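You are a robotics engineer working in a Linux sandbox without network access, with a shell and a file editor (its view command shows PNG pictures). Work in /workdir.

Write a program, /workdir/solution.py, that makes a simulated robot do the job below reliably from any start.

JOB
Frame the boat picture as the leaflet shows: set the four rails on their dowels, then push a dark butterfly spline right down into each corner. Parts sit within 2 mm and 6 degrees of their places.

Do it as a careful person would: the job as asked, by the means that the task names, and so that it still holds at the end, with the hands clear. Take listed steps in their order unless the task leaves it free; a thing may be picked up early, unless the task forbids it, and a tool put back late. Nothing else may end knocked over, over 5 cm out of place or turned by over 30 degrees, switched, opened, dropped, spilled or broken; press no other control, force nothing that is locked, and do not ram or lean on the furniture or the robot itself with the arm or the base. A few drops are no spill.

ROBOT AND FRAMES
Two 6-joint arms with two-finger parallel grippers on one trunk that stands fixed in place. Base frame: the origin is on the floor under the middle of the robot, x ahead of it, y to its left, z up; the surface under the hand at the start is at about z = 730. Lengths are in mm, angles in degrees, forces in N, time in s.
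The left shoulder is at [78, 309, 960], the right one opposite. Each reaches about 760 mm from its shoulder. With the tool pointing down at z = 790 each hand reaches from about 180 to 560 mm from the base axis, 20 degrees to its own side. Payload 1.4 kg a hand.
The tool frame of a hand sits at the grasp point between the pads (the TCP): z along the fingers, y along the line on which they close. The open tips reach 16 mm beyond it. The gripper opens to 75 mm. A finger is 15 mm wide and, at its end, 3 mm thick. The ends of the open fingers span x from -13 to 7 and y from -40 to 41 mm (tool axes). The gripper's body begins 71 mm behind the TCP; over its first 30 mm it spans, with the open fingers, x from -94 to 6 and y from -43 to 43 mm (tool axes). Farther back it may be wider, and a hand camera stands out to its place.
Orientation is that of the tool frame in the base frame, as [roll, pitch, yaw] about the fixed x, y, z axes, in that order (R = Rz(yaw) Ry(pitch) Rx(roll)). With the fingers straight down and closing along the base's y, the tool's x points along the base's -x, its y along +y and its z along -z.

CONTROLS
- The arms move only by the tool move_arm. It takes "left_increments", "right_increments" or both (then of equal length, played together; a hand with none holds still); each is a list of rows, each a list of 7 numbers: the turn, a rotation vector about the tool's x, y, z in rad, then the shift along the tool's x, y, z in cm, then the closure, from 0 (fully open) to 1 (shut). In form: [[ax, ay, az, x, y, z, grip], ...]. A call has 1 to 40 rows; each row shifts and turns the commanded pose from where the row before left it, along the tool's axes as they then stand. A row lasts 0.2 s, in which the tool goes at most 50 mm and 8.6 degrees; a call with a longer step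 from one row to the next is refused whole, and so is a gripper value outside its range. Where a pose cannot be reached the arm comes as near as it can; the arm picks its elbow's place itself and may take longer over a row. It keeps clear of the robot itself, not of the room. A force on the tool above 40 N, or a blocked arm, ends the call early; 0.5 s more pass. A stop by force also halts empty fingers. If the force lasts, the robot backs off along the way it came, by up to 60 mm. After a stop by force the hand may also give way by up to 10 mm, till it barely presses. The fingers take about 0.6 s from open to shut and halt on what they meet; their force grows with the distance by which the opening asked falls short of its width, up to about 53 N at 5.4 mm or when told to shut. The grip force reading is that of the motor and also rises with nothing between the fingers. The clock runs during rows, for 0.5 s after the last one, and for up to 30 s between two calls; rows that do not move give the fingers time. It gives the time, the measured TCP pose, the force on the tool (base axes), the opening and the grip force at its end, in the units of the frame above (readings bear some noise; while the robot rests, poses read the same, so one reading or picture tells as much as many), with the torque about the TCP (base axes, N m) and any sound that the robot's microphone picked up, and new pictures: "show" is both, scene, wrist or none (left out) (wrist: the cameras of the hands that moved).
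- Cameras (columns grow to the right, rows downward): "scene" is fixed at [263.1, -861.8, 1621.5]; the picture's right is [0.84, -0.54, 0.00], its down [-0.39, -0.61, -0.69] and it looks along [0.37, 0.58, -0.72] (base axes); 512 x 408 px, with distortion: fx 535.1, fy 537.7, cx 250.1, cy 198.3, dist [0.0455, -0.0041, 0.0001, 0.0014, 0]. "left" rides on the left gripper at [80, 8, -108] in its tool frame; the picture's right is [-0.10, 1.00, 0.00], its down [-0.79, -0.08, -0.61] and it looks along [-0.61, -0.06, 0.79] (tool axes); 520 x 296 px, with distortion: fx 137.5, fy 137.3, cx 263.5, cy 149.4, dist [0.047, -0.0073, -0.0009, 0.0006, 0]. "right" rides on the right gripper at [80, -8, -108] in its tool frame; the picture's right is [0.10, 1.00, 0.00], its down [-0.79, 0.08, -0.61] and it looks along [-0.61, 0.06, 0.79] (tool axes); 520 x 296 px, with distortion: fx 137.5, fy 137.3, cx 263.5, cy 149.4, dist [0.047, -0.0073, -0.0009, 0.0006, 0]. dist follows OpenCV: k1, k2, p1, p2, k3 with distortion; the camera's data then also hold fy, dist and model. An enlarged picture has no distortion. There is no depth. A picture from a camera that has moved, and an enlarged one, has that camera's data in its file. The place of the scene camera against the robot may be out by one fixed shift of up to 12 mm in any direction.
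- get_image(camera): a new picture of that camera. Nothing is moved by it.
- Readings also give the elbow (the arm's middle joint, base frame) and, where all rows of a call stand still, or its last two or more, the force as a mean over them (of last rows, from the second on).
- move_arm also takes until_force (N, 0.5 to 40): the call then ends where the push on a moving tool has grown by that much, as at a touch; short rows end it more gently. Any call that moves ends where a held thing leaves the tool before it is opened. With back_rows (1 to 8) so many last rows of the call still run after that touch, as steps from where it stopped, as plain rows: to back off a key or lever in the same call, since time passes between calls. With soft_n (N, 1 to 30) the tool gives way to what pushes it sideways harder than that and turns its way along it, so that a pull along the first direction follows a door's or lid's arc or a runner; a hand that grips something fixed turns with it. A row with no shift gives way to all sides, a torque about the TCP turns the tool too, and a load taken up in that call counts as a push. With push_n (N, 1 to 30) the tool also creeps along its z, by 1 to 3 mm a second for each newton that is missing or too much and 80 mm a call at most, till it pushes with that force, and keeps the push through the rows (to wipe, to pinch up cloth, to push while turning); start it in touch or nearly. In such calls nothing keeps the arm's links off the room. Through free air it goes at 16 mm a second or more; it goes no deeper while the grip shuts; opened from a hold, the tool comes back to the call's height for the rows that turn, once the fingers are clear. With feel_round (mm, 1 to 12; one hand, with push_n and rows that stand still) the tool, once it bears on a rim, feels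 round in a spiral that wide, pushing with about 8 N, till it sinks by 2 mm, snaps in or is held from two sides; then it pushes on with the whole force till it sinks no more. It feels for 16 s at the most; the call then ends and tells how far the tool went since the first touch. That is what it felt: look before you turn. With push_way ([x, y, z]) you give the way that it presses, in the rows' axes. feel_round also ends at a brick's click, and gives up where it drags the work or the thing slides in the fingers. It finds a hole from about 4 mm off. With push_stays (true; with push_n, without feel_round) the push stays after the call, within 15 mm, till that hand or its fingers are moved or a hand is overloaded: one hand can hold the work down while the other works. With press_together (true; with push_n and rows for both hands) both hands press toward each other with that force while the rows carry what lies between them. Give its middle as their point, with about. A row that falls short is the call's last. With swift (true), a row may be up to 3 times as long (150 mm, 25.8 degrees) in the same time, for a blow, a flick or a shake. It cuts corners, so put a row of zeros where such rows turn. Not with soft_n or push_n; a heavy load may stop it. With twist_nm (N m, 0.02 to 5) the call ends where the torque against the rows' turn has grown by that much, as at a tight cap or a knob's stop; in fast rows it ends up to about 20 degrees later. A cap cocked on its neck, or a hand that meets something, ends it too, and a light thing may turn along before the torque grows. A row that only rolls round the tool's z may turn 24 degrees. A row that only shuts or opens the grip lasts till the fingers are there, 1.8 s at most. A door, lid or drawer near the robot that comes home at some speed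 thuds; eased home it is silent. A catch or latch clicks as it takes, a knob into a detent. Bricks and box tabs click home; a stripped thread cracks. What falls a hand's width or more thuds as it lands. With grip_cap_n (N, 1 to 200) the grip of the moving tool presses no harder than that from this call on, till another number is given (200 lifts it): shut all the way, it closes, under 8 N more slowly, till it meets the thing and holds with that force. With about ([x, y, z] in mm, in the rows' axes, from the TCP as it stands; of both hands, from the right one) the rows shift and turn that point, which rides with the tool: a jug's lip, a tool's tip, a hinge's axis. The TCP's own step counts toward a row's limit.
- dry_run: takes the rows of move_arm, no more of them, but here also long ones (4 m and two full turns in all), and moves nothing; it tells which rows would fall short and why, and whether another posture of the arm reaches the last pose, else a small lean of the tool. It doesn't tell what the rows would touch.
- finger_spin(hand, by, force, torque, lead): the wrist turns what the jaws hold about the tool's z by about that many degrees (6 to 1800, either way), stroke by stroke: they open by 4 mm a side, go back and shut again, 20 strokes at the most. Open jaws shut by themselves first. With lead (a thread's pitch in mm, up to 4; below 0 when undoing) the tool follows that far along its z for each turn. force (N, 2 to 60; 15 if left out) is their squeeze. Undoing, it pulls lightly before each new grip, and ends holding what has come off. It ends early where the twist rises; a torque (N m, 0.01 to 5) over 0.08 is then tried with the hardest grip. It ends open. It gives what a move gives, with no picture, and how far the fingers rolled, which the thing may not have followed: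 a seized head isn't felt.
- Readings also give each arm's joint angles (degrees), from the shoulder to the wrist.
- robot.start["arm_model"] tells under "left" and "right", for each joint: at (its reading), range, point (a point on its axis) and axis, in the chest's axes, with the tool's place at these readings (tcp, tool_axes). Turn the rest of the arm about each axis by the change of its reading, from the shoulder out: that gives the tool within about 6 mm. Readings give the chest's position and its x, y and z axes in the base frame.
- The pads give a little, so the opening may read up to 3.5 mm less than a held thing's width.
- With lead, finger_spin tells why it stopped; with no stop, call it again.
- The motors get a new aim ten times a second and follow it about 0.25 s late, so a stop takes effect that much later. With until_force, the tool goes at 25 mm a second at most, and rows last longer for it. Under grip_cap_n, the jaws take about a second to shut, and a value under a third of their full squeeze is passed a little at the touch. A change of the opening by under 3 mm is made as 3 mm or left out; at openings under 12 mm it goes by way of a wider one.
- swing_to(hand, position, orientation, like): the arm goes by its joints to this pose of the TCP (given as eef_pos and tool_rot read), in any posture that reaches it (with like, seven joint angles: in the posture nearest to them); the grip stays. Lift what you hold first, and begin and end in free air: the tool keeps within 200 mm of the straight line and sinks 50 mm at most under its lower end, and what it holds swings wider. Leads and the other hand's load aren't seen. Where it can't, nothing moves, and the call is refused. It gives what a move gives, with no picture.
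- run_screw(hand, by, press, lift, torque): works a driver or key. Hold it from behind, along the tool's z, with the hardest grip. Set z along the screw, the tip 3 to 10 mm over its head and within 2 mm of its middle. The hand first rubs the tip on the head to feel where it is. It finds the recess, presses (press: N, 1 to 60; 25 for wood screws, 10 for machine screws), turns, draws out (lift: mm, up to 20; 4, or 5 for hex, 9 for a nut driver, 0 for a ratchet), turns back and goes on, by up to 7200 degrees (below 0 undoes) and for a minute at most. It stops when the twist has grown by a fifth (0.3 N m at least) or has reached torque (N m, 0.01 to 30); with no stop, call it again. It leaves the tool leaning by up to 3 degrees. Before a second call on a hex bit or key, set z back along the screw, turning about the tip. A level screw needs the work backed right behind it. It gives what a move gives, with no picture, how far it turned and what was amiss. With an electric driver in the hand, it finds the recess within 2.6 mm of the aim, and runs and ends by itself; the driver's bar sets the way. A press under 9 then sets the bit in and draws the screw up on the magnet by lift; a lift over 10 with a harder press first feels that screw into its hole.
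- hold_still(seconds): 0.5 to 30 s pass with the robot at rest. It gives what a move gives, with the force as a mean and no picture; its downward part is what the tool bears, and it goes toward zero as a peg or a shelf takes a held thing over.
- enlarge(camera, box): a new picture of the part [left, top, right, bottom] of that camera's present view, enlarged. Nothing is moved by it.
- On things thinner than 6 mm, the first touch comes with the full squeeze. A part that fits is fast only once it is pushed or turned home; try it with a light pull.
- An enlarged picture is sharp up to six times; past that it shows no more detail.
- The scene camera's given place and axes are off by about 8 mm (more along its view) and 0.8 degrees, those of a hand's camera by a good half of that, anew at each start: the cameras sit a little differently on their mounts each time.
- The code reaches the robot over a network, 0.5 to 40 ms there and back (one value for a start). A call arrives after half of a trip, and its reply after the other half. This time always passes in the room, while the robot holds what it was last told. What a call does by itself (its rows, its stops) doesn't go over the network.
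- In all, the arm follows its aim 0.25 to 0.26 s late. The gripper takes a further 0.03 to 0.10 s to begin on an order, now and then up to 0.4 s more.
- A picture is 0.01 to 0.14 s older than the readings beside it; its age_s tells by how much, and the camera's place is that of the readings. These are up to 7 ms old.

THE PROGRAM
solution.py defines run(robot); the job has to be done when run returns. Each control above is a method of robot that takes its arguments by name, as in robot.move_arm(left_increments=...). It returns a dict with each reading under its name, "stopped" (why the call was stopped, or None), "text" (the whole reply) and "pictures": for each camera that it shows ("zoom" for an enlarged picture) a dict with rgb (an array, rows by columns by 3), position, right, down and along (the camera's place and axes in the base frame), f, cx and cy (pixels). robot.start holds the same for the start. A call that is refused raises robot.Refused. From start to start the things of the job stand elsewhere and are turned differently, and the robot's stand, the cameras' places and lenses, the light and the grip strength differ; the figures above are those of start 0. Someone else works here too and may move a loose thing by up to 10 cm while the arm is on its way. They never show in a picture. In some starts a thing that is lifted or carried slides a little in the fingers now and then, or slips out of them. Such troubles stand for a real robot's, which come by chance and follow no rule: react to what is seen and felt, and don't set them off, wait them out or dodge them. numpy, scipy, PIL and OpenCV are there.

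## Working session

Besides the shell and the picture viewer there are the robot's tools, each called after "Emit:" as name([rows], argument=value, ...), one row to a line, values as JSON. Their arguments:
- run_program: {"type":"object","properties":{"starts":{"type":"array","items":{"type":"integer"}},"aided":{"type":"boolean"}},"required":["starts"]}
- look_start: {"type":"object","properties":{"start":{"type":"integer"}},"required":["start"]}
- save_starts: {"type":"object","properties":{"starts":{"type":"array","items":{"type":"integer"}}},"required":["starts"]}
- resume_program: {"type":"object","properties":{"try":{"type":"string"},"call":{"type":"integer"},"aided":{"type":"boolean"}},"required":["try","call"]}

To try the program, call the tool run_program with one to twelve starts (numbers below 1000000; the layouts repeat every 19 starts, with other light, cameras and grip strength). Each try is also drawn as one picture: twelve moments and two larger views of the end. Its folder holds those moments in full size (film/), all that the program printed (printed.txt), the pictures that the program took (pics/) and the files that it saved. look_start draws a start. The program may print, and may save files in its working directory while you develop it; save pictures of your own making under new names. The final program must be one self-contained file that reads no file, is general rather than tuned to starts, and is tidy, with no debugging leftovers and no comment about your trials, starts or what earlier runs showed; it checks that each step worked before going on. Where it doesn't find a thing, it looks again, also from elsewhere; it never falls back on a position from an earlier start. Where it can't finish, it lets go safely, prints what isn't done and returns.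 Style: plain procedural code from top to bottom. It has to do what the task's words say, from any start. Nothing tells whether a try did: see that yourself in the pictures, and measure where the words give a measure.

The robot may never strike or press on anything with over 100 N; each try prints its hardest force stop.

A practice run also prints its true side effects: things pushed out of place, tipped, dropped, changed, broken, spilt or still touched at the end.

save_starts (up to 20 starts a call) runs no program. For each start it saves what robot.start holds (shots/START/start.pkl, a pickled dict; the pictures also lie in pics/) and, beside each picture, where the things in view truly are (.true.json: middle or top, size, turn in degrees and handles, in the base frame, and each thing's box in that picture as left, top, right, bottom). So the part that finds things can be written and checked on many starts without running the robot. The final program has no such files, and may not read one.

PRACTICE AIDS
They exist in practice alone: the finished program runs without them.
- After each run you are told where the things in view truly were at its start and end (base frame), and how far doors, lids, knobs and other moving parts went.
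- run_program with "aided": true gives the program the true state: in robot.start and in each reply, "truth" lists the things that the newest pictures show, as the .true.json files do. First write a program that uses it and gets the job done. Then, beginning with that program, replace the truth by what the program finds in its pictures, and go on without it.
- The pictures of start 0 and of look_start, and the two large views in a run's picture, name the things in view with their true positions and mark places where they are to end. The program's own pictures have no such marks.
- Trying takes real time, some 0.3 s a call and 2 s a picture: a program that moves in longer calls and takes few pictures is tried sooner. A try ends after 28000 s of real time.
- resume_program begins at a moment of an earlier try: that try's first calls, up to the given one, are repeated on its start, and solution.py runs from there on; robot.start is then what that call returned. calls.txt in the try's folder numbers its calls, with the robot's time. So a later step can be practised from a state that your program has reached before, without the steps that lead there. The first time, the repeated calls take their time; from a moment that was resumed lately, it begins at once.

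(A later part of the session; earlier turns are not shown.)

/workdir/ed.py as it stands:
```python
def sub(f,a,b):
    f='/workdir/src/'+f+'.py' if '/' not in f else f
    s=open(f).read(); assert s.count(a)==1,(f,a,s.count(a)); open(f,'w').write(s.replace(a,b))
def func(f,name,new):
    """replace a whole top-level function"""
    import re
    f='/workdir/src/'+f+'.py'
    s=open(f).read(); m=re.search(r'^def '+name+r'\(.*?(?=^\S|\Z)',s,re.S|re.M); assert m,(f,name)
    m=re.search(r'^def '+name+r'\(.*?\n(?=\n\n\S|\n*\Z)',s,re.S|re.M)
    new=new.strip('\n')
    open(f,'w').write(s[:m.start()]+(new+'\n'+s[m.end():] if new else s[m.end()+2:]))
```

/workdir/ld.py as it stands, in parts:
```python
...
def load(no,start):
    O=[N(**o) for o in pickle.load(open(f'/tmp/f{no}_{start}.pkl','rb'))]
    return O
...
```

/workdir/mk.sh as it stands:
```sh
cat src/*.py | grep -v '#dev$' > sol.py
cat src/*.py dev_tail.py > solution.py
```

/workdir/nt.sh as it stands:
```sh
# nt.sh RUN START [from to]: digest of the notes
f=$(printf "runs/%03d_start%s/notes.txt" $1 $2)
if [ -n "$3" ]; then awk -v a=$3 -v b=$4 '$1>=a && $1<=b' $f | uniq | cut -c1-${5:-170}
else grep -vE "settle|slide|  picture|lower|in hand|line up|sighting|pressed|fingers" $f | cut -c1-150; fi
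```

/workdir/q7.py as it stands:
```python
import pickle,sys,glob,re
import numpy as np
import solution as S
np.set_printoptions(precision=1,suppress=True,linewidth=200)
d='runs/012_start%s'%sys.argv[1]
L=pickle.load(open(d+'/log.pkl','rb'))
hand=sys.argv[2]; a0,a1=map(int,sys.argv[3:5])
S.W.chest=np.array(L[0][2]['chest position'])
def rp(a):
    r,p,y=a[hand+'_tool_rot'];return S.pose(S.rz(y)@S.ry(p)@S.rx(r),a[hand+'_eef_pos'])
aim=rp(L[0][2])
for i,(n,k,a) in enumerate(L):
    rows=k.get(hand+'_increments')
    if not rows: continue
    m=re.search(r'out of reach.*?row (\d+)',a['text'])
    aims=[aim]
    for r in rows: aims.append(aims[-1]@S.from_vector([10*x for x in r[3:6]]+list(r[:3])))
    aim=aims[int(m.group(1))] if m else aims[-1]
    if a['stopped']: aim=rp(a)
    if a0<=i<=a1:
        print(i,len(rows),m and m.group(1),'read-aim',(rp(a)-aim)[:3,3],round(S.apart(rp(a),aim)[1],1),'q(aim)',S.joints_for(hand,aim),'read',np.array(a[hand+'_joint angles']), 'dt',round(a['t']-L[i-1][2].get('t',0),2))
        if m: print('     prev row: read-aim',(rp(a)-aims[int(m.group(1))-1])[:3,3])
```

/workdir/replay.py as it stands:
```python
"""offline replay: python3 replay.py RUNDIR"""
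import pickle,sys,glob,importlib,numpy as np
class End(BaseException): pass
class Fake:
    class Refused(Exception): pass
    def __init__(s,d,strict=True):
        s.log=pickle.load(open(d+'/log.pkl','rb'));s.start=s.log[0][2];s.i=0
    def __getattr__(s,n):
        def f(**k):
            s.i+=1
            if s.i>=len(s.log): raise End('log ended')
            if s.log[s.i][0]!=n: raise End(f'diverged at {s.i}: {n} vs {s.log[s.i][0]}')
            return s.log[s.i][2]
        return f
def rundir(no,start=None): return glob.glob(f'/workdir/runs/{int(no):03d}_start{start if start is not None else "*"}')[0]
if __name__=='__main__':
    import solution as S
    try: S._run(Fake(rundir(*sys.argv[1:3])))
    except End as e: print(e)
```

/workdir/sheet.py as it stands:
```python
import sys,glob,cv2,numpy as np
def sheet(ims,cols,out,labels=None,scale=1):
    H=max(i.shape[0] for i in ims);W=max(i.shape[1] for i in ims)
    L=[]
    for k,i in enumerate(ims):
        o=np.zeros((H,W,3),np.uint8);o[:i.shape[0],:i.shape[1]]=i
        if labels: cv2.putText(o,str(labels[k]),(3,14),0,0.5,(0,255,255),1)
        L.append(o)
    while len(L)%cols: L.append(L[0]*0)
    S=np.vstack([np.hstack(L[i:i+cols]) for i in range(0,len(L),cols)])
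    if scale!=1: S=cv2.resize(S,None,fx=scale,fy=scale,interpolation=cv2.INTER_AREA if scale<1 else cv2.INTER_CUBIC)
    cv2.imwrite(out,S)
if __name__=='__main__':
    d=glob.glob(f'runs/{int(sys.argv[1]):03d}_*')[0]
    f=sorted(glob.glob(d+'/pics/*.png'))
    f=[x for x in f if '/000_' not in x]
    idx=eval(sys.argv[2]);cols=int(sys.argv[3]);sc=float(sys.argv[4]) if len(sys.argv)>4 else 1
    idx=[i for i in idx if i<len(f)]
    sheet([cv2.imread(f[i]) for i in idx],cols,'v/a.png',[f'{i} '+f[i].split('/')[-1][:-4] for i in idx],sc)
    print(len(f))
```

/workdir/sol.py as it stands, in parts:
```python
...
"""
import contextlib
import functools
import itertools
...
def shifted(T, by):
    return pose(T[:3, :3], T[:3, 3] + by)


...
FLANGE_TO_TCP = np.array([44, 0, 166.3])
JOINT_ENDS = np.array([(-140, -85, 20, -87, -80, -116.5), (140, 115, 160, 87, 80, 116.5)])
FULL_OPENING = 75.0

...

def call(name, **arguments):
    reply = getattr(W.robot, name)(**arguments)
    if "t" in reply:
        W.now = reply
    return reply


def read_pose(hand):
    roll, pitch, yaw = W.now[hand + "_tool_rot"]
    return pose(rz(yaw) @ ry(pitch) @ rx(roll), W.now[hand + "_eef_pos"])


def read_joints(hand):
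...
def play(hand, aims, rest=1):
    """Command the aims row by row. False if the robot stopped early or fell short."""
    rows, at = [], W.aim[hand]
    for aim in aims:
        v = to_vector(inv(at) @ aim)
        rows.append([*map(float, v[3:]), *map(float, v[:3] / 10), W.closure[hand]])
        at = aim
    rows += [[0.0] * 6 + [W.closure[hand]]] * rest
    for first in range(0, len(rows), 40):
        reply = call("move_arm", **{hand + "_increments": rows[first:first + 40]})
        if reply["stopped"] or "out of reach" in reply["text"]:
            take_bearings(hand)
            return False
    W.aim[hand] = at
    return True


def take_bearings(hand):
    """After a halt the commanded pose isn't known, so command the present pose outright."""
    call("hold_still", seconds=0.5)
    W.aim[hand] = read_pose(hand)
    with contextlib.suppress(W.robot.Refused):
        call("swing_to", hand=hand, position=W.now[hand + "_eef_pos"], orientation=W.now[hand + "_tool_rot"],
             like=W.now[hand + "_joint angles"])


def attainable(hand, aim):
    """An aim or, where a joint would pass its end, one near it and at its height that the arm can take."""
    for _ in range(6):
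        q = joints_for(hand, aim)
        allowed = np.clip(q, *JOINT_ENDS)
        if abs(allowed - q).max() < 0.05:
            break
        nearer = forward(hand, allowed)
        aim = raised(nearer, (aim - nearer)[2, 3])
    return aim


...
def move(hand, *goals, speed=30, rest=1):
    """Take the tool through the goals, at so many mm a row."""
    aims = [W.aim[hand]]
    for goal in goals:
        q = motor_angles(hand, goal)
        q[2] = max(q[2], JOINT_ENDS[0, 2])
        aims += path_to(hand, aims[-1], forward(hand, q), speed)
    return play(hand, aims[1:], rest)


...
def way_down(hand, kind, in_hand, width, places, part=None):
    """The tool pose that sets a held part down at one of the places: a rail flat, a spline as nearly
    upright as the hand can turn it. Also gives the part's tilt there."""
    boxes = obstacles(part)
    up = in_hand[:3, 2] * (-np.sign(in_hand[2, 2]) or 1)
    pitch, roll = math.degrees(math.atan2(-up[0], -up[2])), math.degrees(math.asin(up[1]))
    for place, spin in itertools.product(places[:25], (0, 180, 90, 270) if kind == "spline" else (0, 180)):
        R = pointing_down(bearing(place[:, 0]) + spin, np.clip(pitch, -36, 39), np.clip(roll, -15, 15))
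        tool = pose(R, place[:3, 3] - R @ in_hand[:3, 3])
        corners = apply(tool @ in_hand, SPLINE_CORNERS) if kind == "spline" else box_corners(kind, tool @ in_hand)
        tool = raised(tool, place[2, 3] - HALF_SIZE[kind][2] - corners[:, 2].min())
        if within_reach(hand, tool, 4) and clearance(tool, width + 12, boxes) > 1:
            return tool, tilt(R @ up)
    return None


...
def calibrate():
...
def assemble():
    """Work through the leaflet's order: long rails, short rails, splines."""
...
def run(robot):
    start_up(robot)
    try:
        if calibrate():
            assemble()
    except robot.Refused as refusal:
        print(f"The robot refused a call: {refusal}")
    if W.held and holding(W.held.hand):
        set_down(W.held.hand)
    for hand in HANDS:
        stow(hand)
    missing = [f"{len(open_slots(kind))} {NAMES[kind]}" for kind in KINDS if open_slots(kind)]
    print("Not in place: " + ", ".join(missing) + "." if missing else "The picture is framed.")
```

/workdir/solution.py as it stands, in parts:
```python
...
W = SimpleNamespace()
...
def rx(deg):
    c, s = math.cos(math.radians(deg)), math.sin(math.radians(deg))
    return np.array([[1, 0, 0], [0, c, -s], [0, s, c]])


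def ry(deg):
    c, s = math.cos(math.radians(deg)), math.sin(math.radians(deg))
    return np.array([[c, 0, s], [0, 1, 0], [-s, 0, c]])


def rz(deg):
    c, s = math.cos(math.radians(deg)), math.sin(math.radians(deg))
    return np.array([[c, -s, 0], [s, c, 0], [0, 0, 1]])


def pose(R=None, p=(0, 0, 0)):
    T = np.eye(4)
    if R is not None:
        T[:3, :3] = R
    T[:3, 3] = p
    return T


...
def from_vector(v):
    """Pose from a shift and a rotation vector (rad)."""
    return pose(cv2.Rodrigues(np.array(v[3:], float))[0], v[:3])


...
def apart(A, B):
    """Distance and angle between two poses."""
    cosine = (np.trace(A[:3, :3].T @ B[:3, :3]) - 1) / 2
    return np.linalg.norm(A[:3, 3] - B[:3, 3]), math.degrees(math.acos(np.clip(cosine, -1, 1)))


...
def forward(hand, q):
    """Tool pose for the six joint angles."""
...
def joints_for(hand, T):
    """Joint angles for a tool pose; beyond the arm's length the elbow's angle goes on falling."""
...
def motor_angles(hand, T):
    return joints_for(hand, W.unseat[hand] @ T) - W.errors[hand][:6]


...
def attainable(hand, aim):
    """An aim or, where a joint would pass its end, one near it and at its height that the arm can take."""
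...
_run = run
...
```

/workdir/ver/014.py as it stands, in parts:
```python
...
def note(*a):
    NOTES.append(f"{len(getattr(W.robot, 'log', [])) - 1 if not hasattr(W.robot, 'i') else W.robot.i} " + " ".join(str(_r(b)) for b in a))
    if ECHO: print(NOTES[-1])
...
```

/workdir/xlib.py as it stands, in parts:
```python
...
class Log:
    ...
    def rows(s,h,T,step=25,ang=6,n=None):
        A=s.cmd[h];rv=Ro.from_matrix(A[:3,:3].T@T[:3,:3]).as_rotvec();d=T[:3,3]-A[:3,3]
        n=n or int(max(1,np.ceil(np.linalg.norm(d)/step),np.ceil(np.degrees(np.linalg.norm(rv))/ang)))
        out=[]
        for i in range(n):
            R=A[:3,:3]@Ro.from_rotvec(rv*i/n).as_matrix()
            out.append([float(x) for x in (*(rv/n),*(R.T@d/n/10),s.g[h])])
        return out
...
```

```bash
cd /workdir; sh nt.sh 14 3 | tail -5; echo; sh nt.sh 14 7 | tail -22; echo; sh nt.sh 14 2 | grep -v "  refit"
```

```text
49 HALTED ['right hand out of reach, approached as far as the arm can: row 20 (row 20: joint 4 at its end (1 is at the shoulder); short by 13.0 mm and

86   refit spline [0.98, 210, [439.2, 416.2, 749.3], [-1.6, -3.5, 2.3, 1.4, -0.1, 110.5]]
88   refit spline [0.98, 132, [454.7, 318.4, 755.3], [14.5, -4.5, 8.3, 0.4, -0.3, 39.7]]
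91   refit spline [0.88, 186, [400.3, -89.0, 737.6], [4.8, 1.6, -9.4, -65.2, 66.3, -73.0]]
93   refit spline [1.0, 214, [470.3, -183.0, 750.4], [-0.7, -0.1, 3.4, 0.8, 0.6, -0.1]]
93 survey [['spline', 470.0, -183.0, 750.0, 1.0], ['spline', 400.0, -89.0, 738.0, 0.88], ['short', 552.0, -197.0, 746.0, 0.97], ['long', 621.0, -183.0
93 tow left 0 9.33 171.45 [-125.3, -193.1, 0.0] [-52.0, 77.0, 4.2] 0 [364.02, 49.08, 97.07, -4.14]
104   shut 5.3 6 [0.4, -0.3, -0.3] [1.1, -1.7, 1.7]
119 tow left 0 5.76 45.13 [-45.3, -1.4, 0.0] [-52.0, 77.0, 4.2] 0 [386.68, 53.4, 51.9, 3.94]
127   shut 5.3 6 [-0.7, -1.9, -0.1] [-2.8, 3.1, 1.9]
156   refit spline [0.66, 162, [395.0, -96.2, 736.1], [7.3, 1.5, -5.1, 8.3, 0.1, 179.3]]
158   refit spline [0.77, 186, [394.4, -97.2, 736.3], [8.4, 1.2, -5.7, -0.3, 5.3, -0.6]]

104 survey [['spline', 463.0, -221.0, 752.0, 0.95], ['short', 550.0, -201.0, 739.0, 0.99], ['long', 651.0, -266.0, 738.0, 1.0], ['spline', 520.0, -555
104 tow left 36 23.13 343.91 [-392.9, -190.1, 0.0] [96.0, 33.0, 4.2] 0 [375.01, 28.68, 184.65, -0.11]
114   shut 5.1 6 [-0.8, -0.1, 0.3] [-2.6, -0.2, 2.7]
125 tow left 24 18.63 295.22 [-325.4, -158.0, 0.0] [96.0, 33.0, 4.2] 0 [375.65, 27.17, 183.73, 0.32]
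135   shut 5.1 6 [0.1, -1.0, -0.1] [-6.9, 2.2, 2.3]
147 tow left 6 17.2 261.02 [-236.3, -126.4, 0.0] [96.0, 33.0, 4.2] 0 [375.27, 16.08, 184.29, 5.54]
155   shut 5.2 6 [0.5, -0.5, 0.3] [-10.1, 3.7, 1.2]
169 tow left 0 19.59 112.03 [-185.0, -63.9, 0.0] [52.0, -77.0, 4.2] 0 [386.87, 57.02, 234.13, 8.74]
177   shut 5.2 6 [-0.9, -0.5, -0.2] [-5.0, 2.7, 1.9]
192 tow left 0 8.01 35.53 [-35.5, 31.3, 0.0] [96.0, -33.0, 4.2] 0 [367.86, 21.0, -176.45, 4.54]
200   shut 5.4 6 [-0.2, -0.1, 0.8] [-4.3, 4.5, 3.9]
241 rake [703.0, 402.9, 745.7] 36.0 56.0 [-1.0, 0.1, -0.0] 0
251 rake [702.5, 407.3, 744.4] 36.0 56.0 [-1.0, 0.1, -0.0] 0
307 survey [['spline', 463.0, -221.0, 752.0, 0.95], ['short', 550.0, -201.0, 739.0, 0.99], ['long', 651.0, -266.0, 738.0, 1.0], ['spline', 520.0, -555
311 rake [648.5, -269.8, 744.1] 18.0 22.29 [-1.0, -0.2, -0.0] 1
314 pick right short [549.0, -199.6, 744.9] 0.0 44.0 [2.4, 0.0, -12.7, -0.0, 0.4, 0.0]
323   shut 26.9 28.0 [0.3, 0.8, 0.2] [-7.9, -0.7, 1.6]
331 set down [360.0, -350.0, 737.2] 0.84
341 rake [648.2, -267.8, 744.4] 18.0 54.1 [-1.0, -0.2, -0.0] 0
363 pick right long [596.0, -283.3, 744.1] 2.4 44.0 [-14.5, -0.0, -12.7, -0.0, 0.0, -0.0]
378   shut 27.1 28.0 [-2.2, -0.2, -2.9] [2.6, 0.2, -0.6]
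381 put in long 1
410 set down [597.4, -281.3, 748.7] None
417 tow right 0 7.96 10.99 [-4.0, -15.6, 0.0] [-52.0, 77.0, 4.2] 0 [379.86, 24.48, -175.3, 4.33]
428   shut 5.4 6 [0.8, 0.8, 1.2] [-4.1, -3.4, 1.0]
440 pick right long [596.9, -281.7, 744.1] 2.4 44.0 [-14.5, -0.0, -12.7, 0.0, 0.0, -0.1]
450   shut 26.9 28.0 [2.9, -0.2, 0.6] [-11.1, -1.3, 0.8]
453 put in long 1
480 inspect long 1 0.88 257 [0.04, -0.24, -0.03] [0.0, -0.0, -0.1, -0.2, -0.1, -0.0] 30.9
517 survey [['spline', 463.0, -221.0, 752.0, 0.95], ['spline', 520.0, -555.0, 747.0, 0], ['spline', 472.0, -555.0, 747.0, 0], ['spline', 485.0, 299.0,
555 survey [['spline', 463.0, -221.0, 752.0, 0.95], ['spline', 520.0, -555.0, 747.0, 0], ['spline', 472.0, -555.0, 747.0, 0], ['spline', 485.0, 299.0,
593 survey [['spline', 463.0, -221.0, 752.0, 0.95], ['spline', 520.0, -555.0, 747.0, 0], ['spline', 472.0, -555.0, 747.0, 0], ['spline', 485.0, 299.0,
631 survey [['spline', 463.0, -221.0, 752.0, 0.95], ['spline', 520.0, -555.0, 747.0, 0], ['spline', 472.0, -555.0, 747.0, 0], ['spline', 485.0, 299.0,
669 survey [['spline', 463.0, -221.0, 752.0, 0.95], ['spline', 520.0, -555.0, 747.0, 0], ['spline', 472.0, -555.0, 747.0, 0], ['spline', 485.0, 299.0,
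707 survey [['spline', 463.0, -221.0, 752.0, 0.95], ['spline', 520.0, -555.0, 747.0, 0], ['spline', 472.0, -555.0, 747.0, 0], ['spline', 485.0, 299.0,
```

View /workdir/runs/014_start2/film.png

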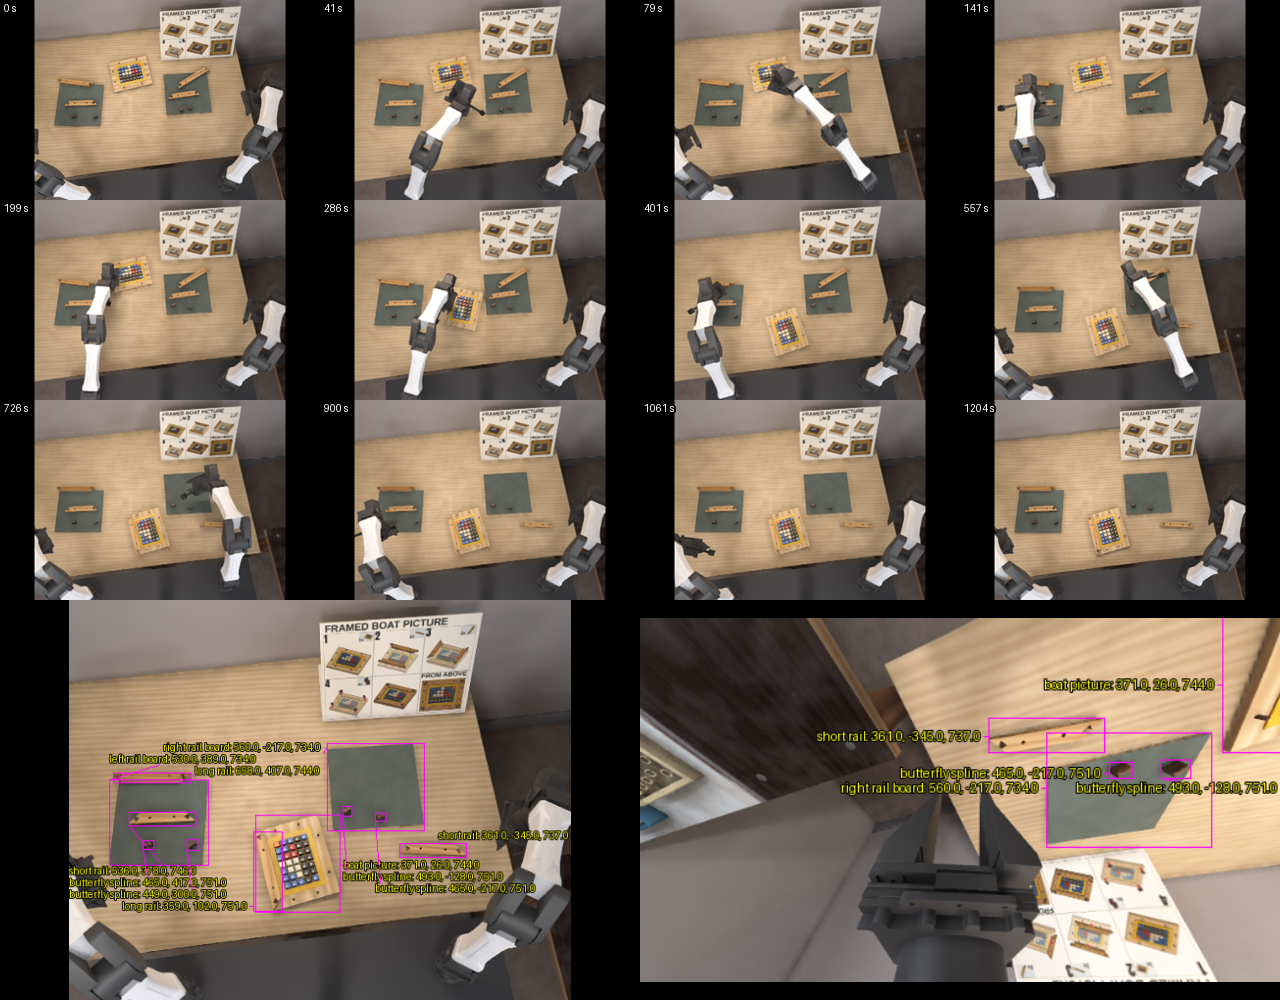

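```bash
cd /workdir; sh nt.sh 14 3 40 60 260; python q7.py 3 right 1 1 2>/dev/null; sed -i "s/d='runs\/012_start%s'%sys.argv\[1\]/d='runs\/%03d_start%s'%(int(sys.argv[5]),sys.argv[1])/" q7.py; python q7.py 3 right 36 60 14; python - <<'E'
import pickle
from solution import *
L=pickle.load(open('runs/014_start3/log.pkl','rb'))
W.chest=np.array(L[0][2]['chest position']);hand='right'
def rp(a):
    r,p,y=a[hand+'_tool_rot'];return pose(rz(y)@ry(p)@rx(r),a[hand+'_eef_pos'])
aim=rp(L[0][2])
for i,(n,k,a) in enumerate(L):
    for r in k.get(hand+'_increments') or []:
        aim=aim@from_vector([10*x for x in r[3:6]]+list(r[:3]))
        if i==49: print(aim[:3,3],joints_for(hand,aim))
E
```

```text
41     picture 0.87 770 [-1.0, -0.3, -1.2, -0.1, 0.2, 0.1]
41   sighting left 3.59 [538.7, 143.6] 78.29
44     picture 0.93 758 [6.7, 2.6, -0.6, -2.6, 0.9, 3.1]
44   sighting right 2.71 [538.3, 148.8] 78.57
46     picture 0.82 641 [1.1, 2.9, 0.8, -0.3, -0.1, 0.2]
46     picture 0.83 642 [0.4, 0.4, 0.8, -0.3, -0.1, -1.2]
46   sighting right 3.99 [537.2, 148.5] 78.53
49 HALTED ['right hand out of reach, approached as far as the arm can: row 20 (row 20: joint 4 at its end (1 is at the shoulder); short by 13.0 mm and 4.0 degrees)']
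1 8 None read-aim [-2.  -1.   0.9] 0.7 q(aim) [-34.   15.2  98.7  66.1  -0.   -9. ] read [-34.1  15.1   0.   98.7  66.4  90.2  -9.7] dt 2.1
43 21 None read-aim [-2.  -2.2 -0.7] 0.8 q(aim) [ 32.4  54.5  59.   38.5 -15.1  80.7] read [32.4 54.1  0.  59.7 38.6 75.3 80. ] dt 4.8
45 28 None read-aim [1.8 0.6 1.4] 0.6 q(aim) [  28.7   72.3   34.5   55.6  -44.9 -112. ] read [  28.8   72.4    0.    34.    55.7   45.6 -111.6] dt 75.3
47 40 None read-aim [-1.9 -0.9 -5.7] 0.7 q(aim) [  33.3   70.9   30.9   60.9  -34.9 -106.7] read [  33.1   70.9    0.    32.3   60.2   54.6 -107.2] dt 84.6
48 40 None read-aim [-1.1 -0.2 -4. ] 0.7 q(aim) [  38.    70.9   25.7   66.4  -24.5 -101.2] read [  37.8   70.1    0.    28.3   65.    65.  -101.9] dt 8.5
49 26 20 read-aim [14.6  4.4 -6.3] 5.1 q(aim) [-2.  -7.1 88.5 90.1 14.5  0.4] read [ -1.   -6.    0.   89.   87.1 103.1  -3.7] dt 4.6
     prev row: read-aim [-7.1 -4.5  0.8]
[513.9  91.7 847.4] [  38.    70.9   25.7   66.4  -24.5 -101.2]
[518.2  58.5 863.7] [ 35.9  62.4  38.   62.6 -22.  -96. ]
[519.8  25.5 879.7] [ 33.9  56.3  45.7  61.3 -19.5 -90.8]
[518.9  -7.  895.5] [ 31.8  50.9  51.6  60.8 -17.1 -85.6]
[515.5 -38.9 911. ] [ 29.8  46.   56.5  61.  -14.7 -80.3]
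[509.7 -70.  926. ] [ 27.8  41.5  60.7  61.5 -12.3 -75. ]
[ 501.7 -100.   940.6] [ 25.8  37.1  64.4  62.4 -10.  -69.7]
[ 491.6 -128.8  954.8] [ 23.7  33.   67.6  63.5  -7.7 -64.4]
[ 479.6 -156.3  968.4] [ 21.7  29.1  70.6  64.9  -5.5 -59.1]
[ 465.8 -182.3  981.4] [ 19.7  25.2  73.2  66.4  -3.4 -53.7]
[ 450.4 -206.7  993.9] [ 17.6  21.5  75.6  68.2  -1.3 -48.4]
[ 433.7 -229.5 1005.8] [ 15.5  18.   77.7  70.1   0.7 -43. ]
[ 415.7 -250.6 1017.1] [ 13.4  14.5  79.7  72.1   2.7 -37.6]
[ 396.7 -269.9 1027.7] [ 11.3  11.1  81.4  74.3   4.6 -32.1]
[ 376.8 -287.4 1037.7] [  9.2   7.8  83.   76.7   6.4 -26.7]
[ 356.2 -303.2 1047.1] [  7.    4.7  84.4  79.1   8.1 -21.3]
[ 335.1 -317.1 1056. ] [  4.9   1.6  85.7  81.7   9.8 -15.8]
[ 313.7 -329.3 1064.2] [  2.6  -1.4  86.7  84.4  11.4 -10.4]
[ 292.  -339.8 1071.9] [ 0.3 -4.3 87.7 87.2 13.  -5. ]
[ 270.3 -348.7 1079. ] [-2.  -7.1 88.5 90.1 14.5  0.4]
[ 248.5 -355.9 1085.6] [-4.4 -9.9 89.1 93.1 15.8  5.7]
[ 227.  -361.5 1091.8] [ -6.9 -12.5  89.6  96.1  17.2  11. ]
[ 205.6 -365.7 1097.4] [ -9.4 -15.   90.   99.2  18.4  16.2]
[ 205.6 -365.7 1097.4] [ -9.4 -15.   90.   99.2  18.4  16.2]
[ 205.6 -365.7 1097.4] [ -9.4 -15.   90.   99.2  18.4  16.2]
[ 205.6 -365.7 1097.4] [ -9.4 -15.   90.   99.2  18.4  16.2]
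```

```bash
cd /workdir; cat > q10.py <<'E'
from rp import *
import solution as S
r=Fake(rundir(14,3)); mv=S.move
def spy(hand,*goals,**k):
    if r.i>=46:
        print(r.i,'from',S.W.aim[hand][:3,3],S.joints_for(hand,S.W.aim[hand]))
        for g in goals: print('  goal',g[:3,3],S.motor_angles(hand,g),S.joints_for(hand,S.attainable(hand,S.forward(hand,S.motor_angles(hand,g)))))
    return mv(hand,*goals,**k)
S.move=spy
try: S._run(r)
except End as e: print(e)
E
python q10.py
```

```text
46 from [548.7  68.5 821.3] [  28.7   72.3   34.5   55.6  -44.9 -112. ]
  goal [548.3  61.4 818.8] [  28.7   72.3   34.5   55.6  -44.9 -112. ] [  28.7   72.3   34.5   55.6  -44.9 -112. ]
  goal [396.1 134.6 925. ] [ 67.4  64.1  33.1  67.7  40.3 -66.8] [ 67.4  64.1  33.1  67.7  40.3 -66.8]
  goal [396.1 134.6 925. ] [ 67.4  64.1  33.1  67.7  40.3 -66.8] [ 67.4  64.1  33.1  67.7  40.3 -66.8]
log ended
```

```bash
cd /workdir; cat > q10.py <<'E'
from rp import *
import solution as S
r=Fake(rundir(14,3)); mv=S.path_to
def spy(hand,a,b,speed):
    A=mv(hand,a,b,speed)
    if len(A)>100:
        for i in range(0,len(A)-1):
            d=S.apart(A[i],A[i+1])
            if i%25==0 or d[0]>4: print(i,A[i][:3,3],S.joints_for(hand,A[i]),np.round(d,1))
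    return A
S.path_to=spy
try: S._run(r)
except End as e: print(e)
E
python q10.py | head -60
```

```text
0 [548.3  68.9 821.6] [  28.8   72.3   34.4   55.8  -44.7 -111.9] [0.7 0.2]
25 [537.   77.5 829.9] [  31.8   71.2   32.3   59.1  -38.2 -108.5] [0.6 0.2]
50 [526.   84.8 838.1] [  34.7   70.8   29.5   62.5  -31.8 -105. ] [0.6 0.2]
75 [515.2  91.  846.4] [  37.6   70.9   26.2   66.   -25.3 -101.6] [0.6 0.2]
100 [504.6  96.5 854.7] [ 40.5  71.6  22.   69.7 -18.8 -98.2] [0.6 0.2]
109 [500.8  98.3 857.7] [ 41.6  72.1  20.1  71.1 -16.5 -97. ] [76.9 20.2]
125 [439.8  50.  863. ] [ 43.5  76.1   8.6  98.4 -12.4 -94.8] [0.4 0.3]
150 [434.5  54.6 871.3] [ 46.4  75.7   8.1  98.9  -5.9 -91.3] [0.4 0.3]
175 [429.1  59.6 879.6] [ 49.3  75.4   7.8  99.2   0.5 -87.9] [0.5 0.3]
200 [423.4  65.2 887.8] [ 52.2  75.3   7.6  99.4   7.  -84.5] [0.5 0.3]
225 [417.1  71.6 896.1] [ 55.2  75.3   7.6  99.4  13.4 -81. ] [0.5 0.3]
250 [410.2  79.  904.4] [ 58.1  75.3   7.8  99.1  19.9 -77.6] [0.6 0.3]
251 [410.   79.5 904.7] [ 58.2  75.3   7.9  98.9  20.1 -77.5] [53.5 17.8]
275 [425.8 130.  912.7] [ 61.   67.3  24.7  72.5  26.3 -74.2] [0.7 0.2]
300 [411.9 135.4 921. ] [ 64.   65.6  28.8  70.2  32.8 -70.8] [0.7 0.2]
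325 [396.9 141.1 929.2] [ 66.9  64.3  32.5  68.1  39.2 -67.3] [0.7 0.2]
log ended
```

```bash
cd /workdir; cat > e9.py <<'E'
from ed import *
func('b_arm','attainable','''
def attainable(hand, aim):
    """An aim, drawn in toward the arm and turned back from the wrist's stop as far as the joints need."""
    inward = -rz(joints_for(hand, aim)[0])[:, 0]
    for shift in np.arange(0, 90, 0.5):
        q = joints_for(hand, shifted(aim, shift * inward))
        if q[2] > STRAIGHTEST - 0.01 and q[3] < 87:
            return forward(hand, np.r_[q[:5], np.clip(q[5], -116.5, 116.5)])
    return aim
''')
sub('b_arm','JOINT_ENDS = np.array([(-140, -85, 20, -87, -80, -116.5), (140, 115, 160, 87, 80, 116.5)])\n','STRAIGHTEST = 20.0       # the least angle that the elbow is given\n')
sub('b_arm','JOINT_ENDS[0, 2]','STRAIGHTEST')
sub('b_arm','''        reply = call("move_arm", **{hand + "_increments": rows[first:first + 40]})
        if reply["stopped"] or "out of reach" in reply["text"]:
            note("HALTED", [l for l in reply["text"].split("\\n") if "out of" in l])  #dev
''','''        reply = call("move_arm", **{hand + "_increments": rows[first:first + 40]})
        if reply is None or reply["stopped"] or "out of reach" in reply["text"]:
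            note("HALTED", reply and [l for l in reply["text"].split("\\n") if "out of" in l])  #dev
''')
func('b_arm','call','''
def call(name, **arguments):
    """Use one of the robot's controls. Gives its reply, or None if it is refused."""
    try:
        reply = getattr(W.robot, name)(**arguments)
    except W.robot.Refused as refusal:
        print(f"The robot refused {name}: {refusal}")
        return None
    if "t" in reply:
        W.now = reply
    return reply
''')
sub('b_arm','''    with contextlib.suppress(W.robot.Refused):
        call("swing_to", hand=hand, position=W.now[hand + "_eef_pos"], orientation=W.now[hand + "_tool_rot"],
             like=W.now[hand + "_joint angles"])
''','''    call("swing_to", hand=hand, position=W.now[hand + "_eef_pos"], orientation=W.now[hand + "_tool_rot"],
         like=W.now[hand + "_joint angles"])
''')
sub('a_head','import contextlib\n','')
sub('z_run','''    try:
        if calibrate():
            assemble()
    except robot.Refused as refusal:
        print(f"The robot refused a call: {refusal}")
''','''    if calibrate():
        assemble()
''')
sub('g_plan','math.degrees(math.asin(up[1]))','math.degrees(math.atan2(up[1], math.hypot(up[0], up[2])))')
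E
python e9.py; sh mk.sh; grep -n asin sol.py; sh nt.sh 14 2 236 275 200; ls runs/014_start2/pics | sed -n 1,3p; cat sheet.py; cat rp.py
```

```text
142:    side = math.asin(max(-1, min(1, -M[1, 2])))
1232:        R = pointing_down(bearing(closing) + 90, pitch, lean - math.degrees(math.asin(closing[2])))
236   refit long [0.54, 248, [706.7, 401.5, 738.2], [1.9, 7.3, 1.0, 0.3, -0.2, -0.6]]
241   refit long [0.97, 330, [703.0, 402.9, 745.7], [0.9, 0.8, 2.5, 1.0, 0.5, 0.5]]
241 rake [703.0, 402.9, 745.7] 36.0 56.0 [-1.0, 0.1, -0.0] 0
245   refit long [0.39, 99, [702.3, 399.7, 744.9], [3.2, 0.4, -0.8, 7.0, -2.9, -0.6]]
248   refit long [0.57, 217, [703.4, 405.7, 739.8], [-3.1, 1.3, -5.7, 2.7, -0.4, -1.3]]
251   refit long [0.96, 454, [702.5, 407.3, 744.4], [-4.1, -1.3, -1.6, -0.1, 0.1, 1.0]]
251 rake [702.5, 407.3, 744.4] 36.0 56.0 [-1.0, 0.1, -0.0] 0
255   refit long [0.99, 272, [703.3, 404.0, 743.9], [2.9, 1.7, -0.1, -0.1, 0.0, -1.2]]
255       settle [-0.0, 3.6, 31.0] 0.8 [-0.8, 3.3, 26.5] [-0.3, -0.4, 2.1]
256       settle [-2.6, -0.5, 0.7] 0.54 [-1.5, 0.2, -1.9] [-2.9, -0.2, 2.3]
257       settle [-0.8, -0.2, 1.0] 0.15 [-0.1, 0.5, -2.3] [-0.5, 0.9, 2.8]
257       settle [-0.8, -0.2, 17.0] 0.15 [-0.1, 0.5, 13.7] [-0.5, 0.9, 2.8]
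258       settle [-1.3, -0.5, 1.1] 0.34 [0.4, 0.1, -0.8] [-11.3, -0.8, 3.0]
259       settle [-1.0, -0.5, 0.0] 0.28 [1.1, 0.3, -1.4] [-11.4, -2.1, 3.1]
259       slide [-63.9, 3.2, 0.0] 2.79 [-11.4, -2.1, 3.1] 0.0
260       slide [-54.0, 1.0, -5.2] 6.01 [7.0, 0.7, -2.0] 0.0
261       slide [-28.2, 0.8, -0.5] 4.85 [8.5, 1.1, -0.7] 0.0
262       slide [-9.2, -1.0, -2.4] 5.61 [8.7, 0.2, -1.5] 0.0
263       slide [-2.8, -0.8, -4.3] 6.55 [9.0, 1.1, -1.4] 0.0
000_left.json
000_left.png
000_right.json
import sys,glob,cv2,numpy as np
def sheet(ims,cols,out,labels=None,scale=1):
    H=max(i.shape[0] for i in ims);W=max(i.shape[1] for i in ims)
    L=[]
    for k,i in enumerate(ims):
        o=np.zeros((H,W,3),np.uint8);o[:i.shape[0],:i.shape[1]]=i
        if labels: cv2.putText(o,str(labels[k]),(3,14),0,0.5,(0,255,255),1)
        L.append(o)
    while len(L)%cols: L.append(L[0]*0)
    S=np.vstack([np.hstack(L[i:i+cols]) for i in range(0,len(L),cols)])
    if scale!=1: S=cv2.resize(S,None,fx=scale,fy=scale,interpolation=cv2.INTER_AREA if scale<1 else cv2.INTER_CUBIC)
    cv2.imwrite(out,S)
if __name__=='__main__':
    d=glob.glob(f'runs/{int(sys.argv[1]):03d}_*')[0]
    f=sorted(glob.glob(d+'/pics/*.png'))
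    f=[x for x in f if '/000_' not in x]
    idx=eval(sys.argv[2]);cols=int(sys.argv[3]);sc=float(sys.argv[4]) if len(sys.argv)>4 else 1
    idx=[i for i in idx if i<len(f)]
    sheet([cv2.imread(f[i]) for i in idx],cols,'v/a.png',[f'{i} '+f[i].split('/')[-1][:-4] for i in idx],sc)
    print(len(f))
"""replay a run, keeping every fit: from rp import *; F=go(no,start)"""
import solution as S, pickle, numpy as np, cv2, importlib.util, os
from replay import Fake, End, rundir
from sheet import sheet
def go(no,start=None,until=None,echo=False,own=True):
    global S
    d=rundir(no,start)
    f=f'/workdir/ver/{int(no):03d}.py'
    if own and os.path.exists(f):
        sp=importlib.util.spec_from_file_location('old',f);S=importlib.util.module_from_spec(sp);sp.loader.exec_module(S)
    r=Fake(d);F=[];fit=S.fit;S.ECHO=echo
    if until: r.log=r.log[:until+1]
    def spy(views,edges,T,reach,spread=(20,20,20,10,10,10),blockers=(),**k):
        res=fit(views,edges,T,reach,spread,blockers,**k)
        F.append(S.SimpleNamespace(call=r.i,views=views,edges=edges,T0=T,res=res,blockers=blockers,seated=set(S.W.seated),reach=reach,spread=spread));return res
    S.fit=spy
    try: S._run(r)
    except End as e: print(e)
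    S.fit=fit
    return S,F
def show(f,sc=1.5,T=None):
    ims=[];T=f.res.T if T is None else T;S.W.seated=f.seated
    for view in f.views:
        im=cv2.resize(view.rgb[...,::-1],None,fx=sc,fy=sc,interpolation=cv2.INTER_CUBIC)
        A=f.edges(view,S.apply(S.inv(T),view.T[:3,3]),False)
        for place,prism in f.blockers: A=A[~S.hidden(S.apply(S.inv(place)@T,A[:,:3]),S.apply(S.inv(place),view.T[:3,3]),*prism)]
        A,found,n,w=S.find_edges(view,S.inv(view.T)@T,A,2)
        u=S.project(view,S.apply(T,A[:,:3]));e=abs(((found-u)*n).sum(1))
        for p,k in zip(u,(e<1)&(w>0)): cv2.circle(im,tuple(int(x) for x in ((p+.5)*sc-.5)*8),9,(0,255,0) if k else (255,0,255),-1,cv2.LINE_AA,3)
        ims.append(im)
    return ims
def sheet_of(F,calls,cols=2,sc=1.5,pick=lambda f:True):
    ims=[];lab=[]
    for c in calls:
        fs=[f for f in F if f.call==c and pick(f)]
        for e in {id(f.edges) for f in fs}:
            f=max((f for f in fs if id(f.edges)==e),key=lambda f:f.res.score)
            for im in show(f,sc): ims.append(im);lab.append(f'{c} {f.res.score:.2f} {f.res.hits}')
    sheet(ims,cols,'v/a.png',lab)
```

```bash
cd /workdir; cat > pic.py <<'E'
"""pic.py RUN START calls cols scale: pictures at those calls"""
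import sys,pickle,cv2
from sheet import sheet
no,st=map(int,sys.argv[1:3]);L=pickle.load(open(f'runs/{no:03d}_start{st}/log.pkl','rb'))
C=[c for c in eval(sys.argv[3]) if c<len(L) and L[c][0]=='enlarge']
sheet([L[c][2]['pictures']['zoom']['rgb'][...,::-1] for c in C],int(sys.argv[4]),'v/a.png',C,float(sys.argv[5]) if len(sys.argv)>5 else 1)
E
python pic.py 14 2 "[235,236,238,240,241,244,245,254,255,267,268,269,270,271,272,273,274,275,276,277,278,279,280]" 3 1.1
```

```text
(no output)
```

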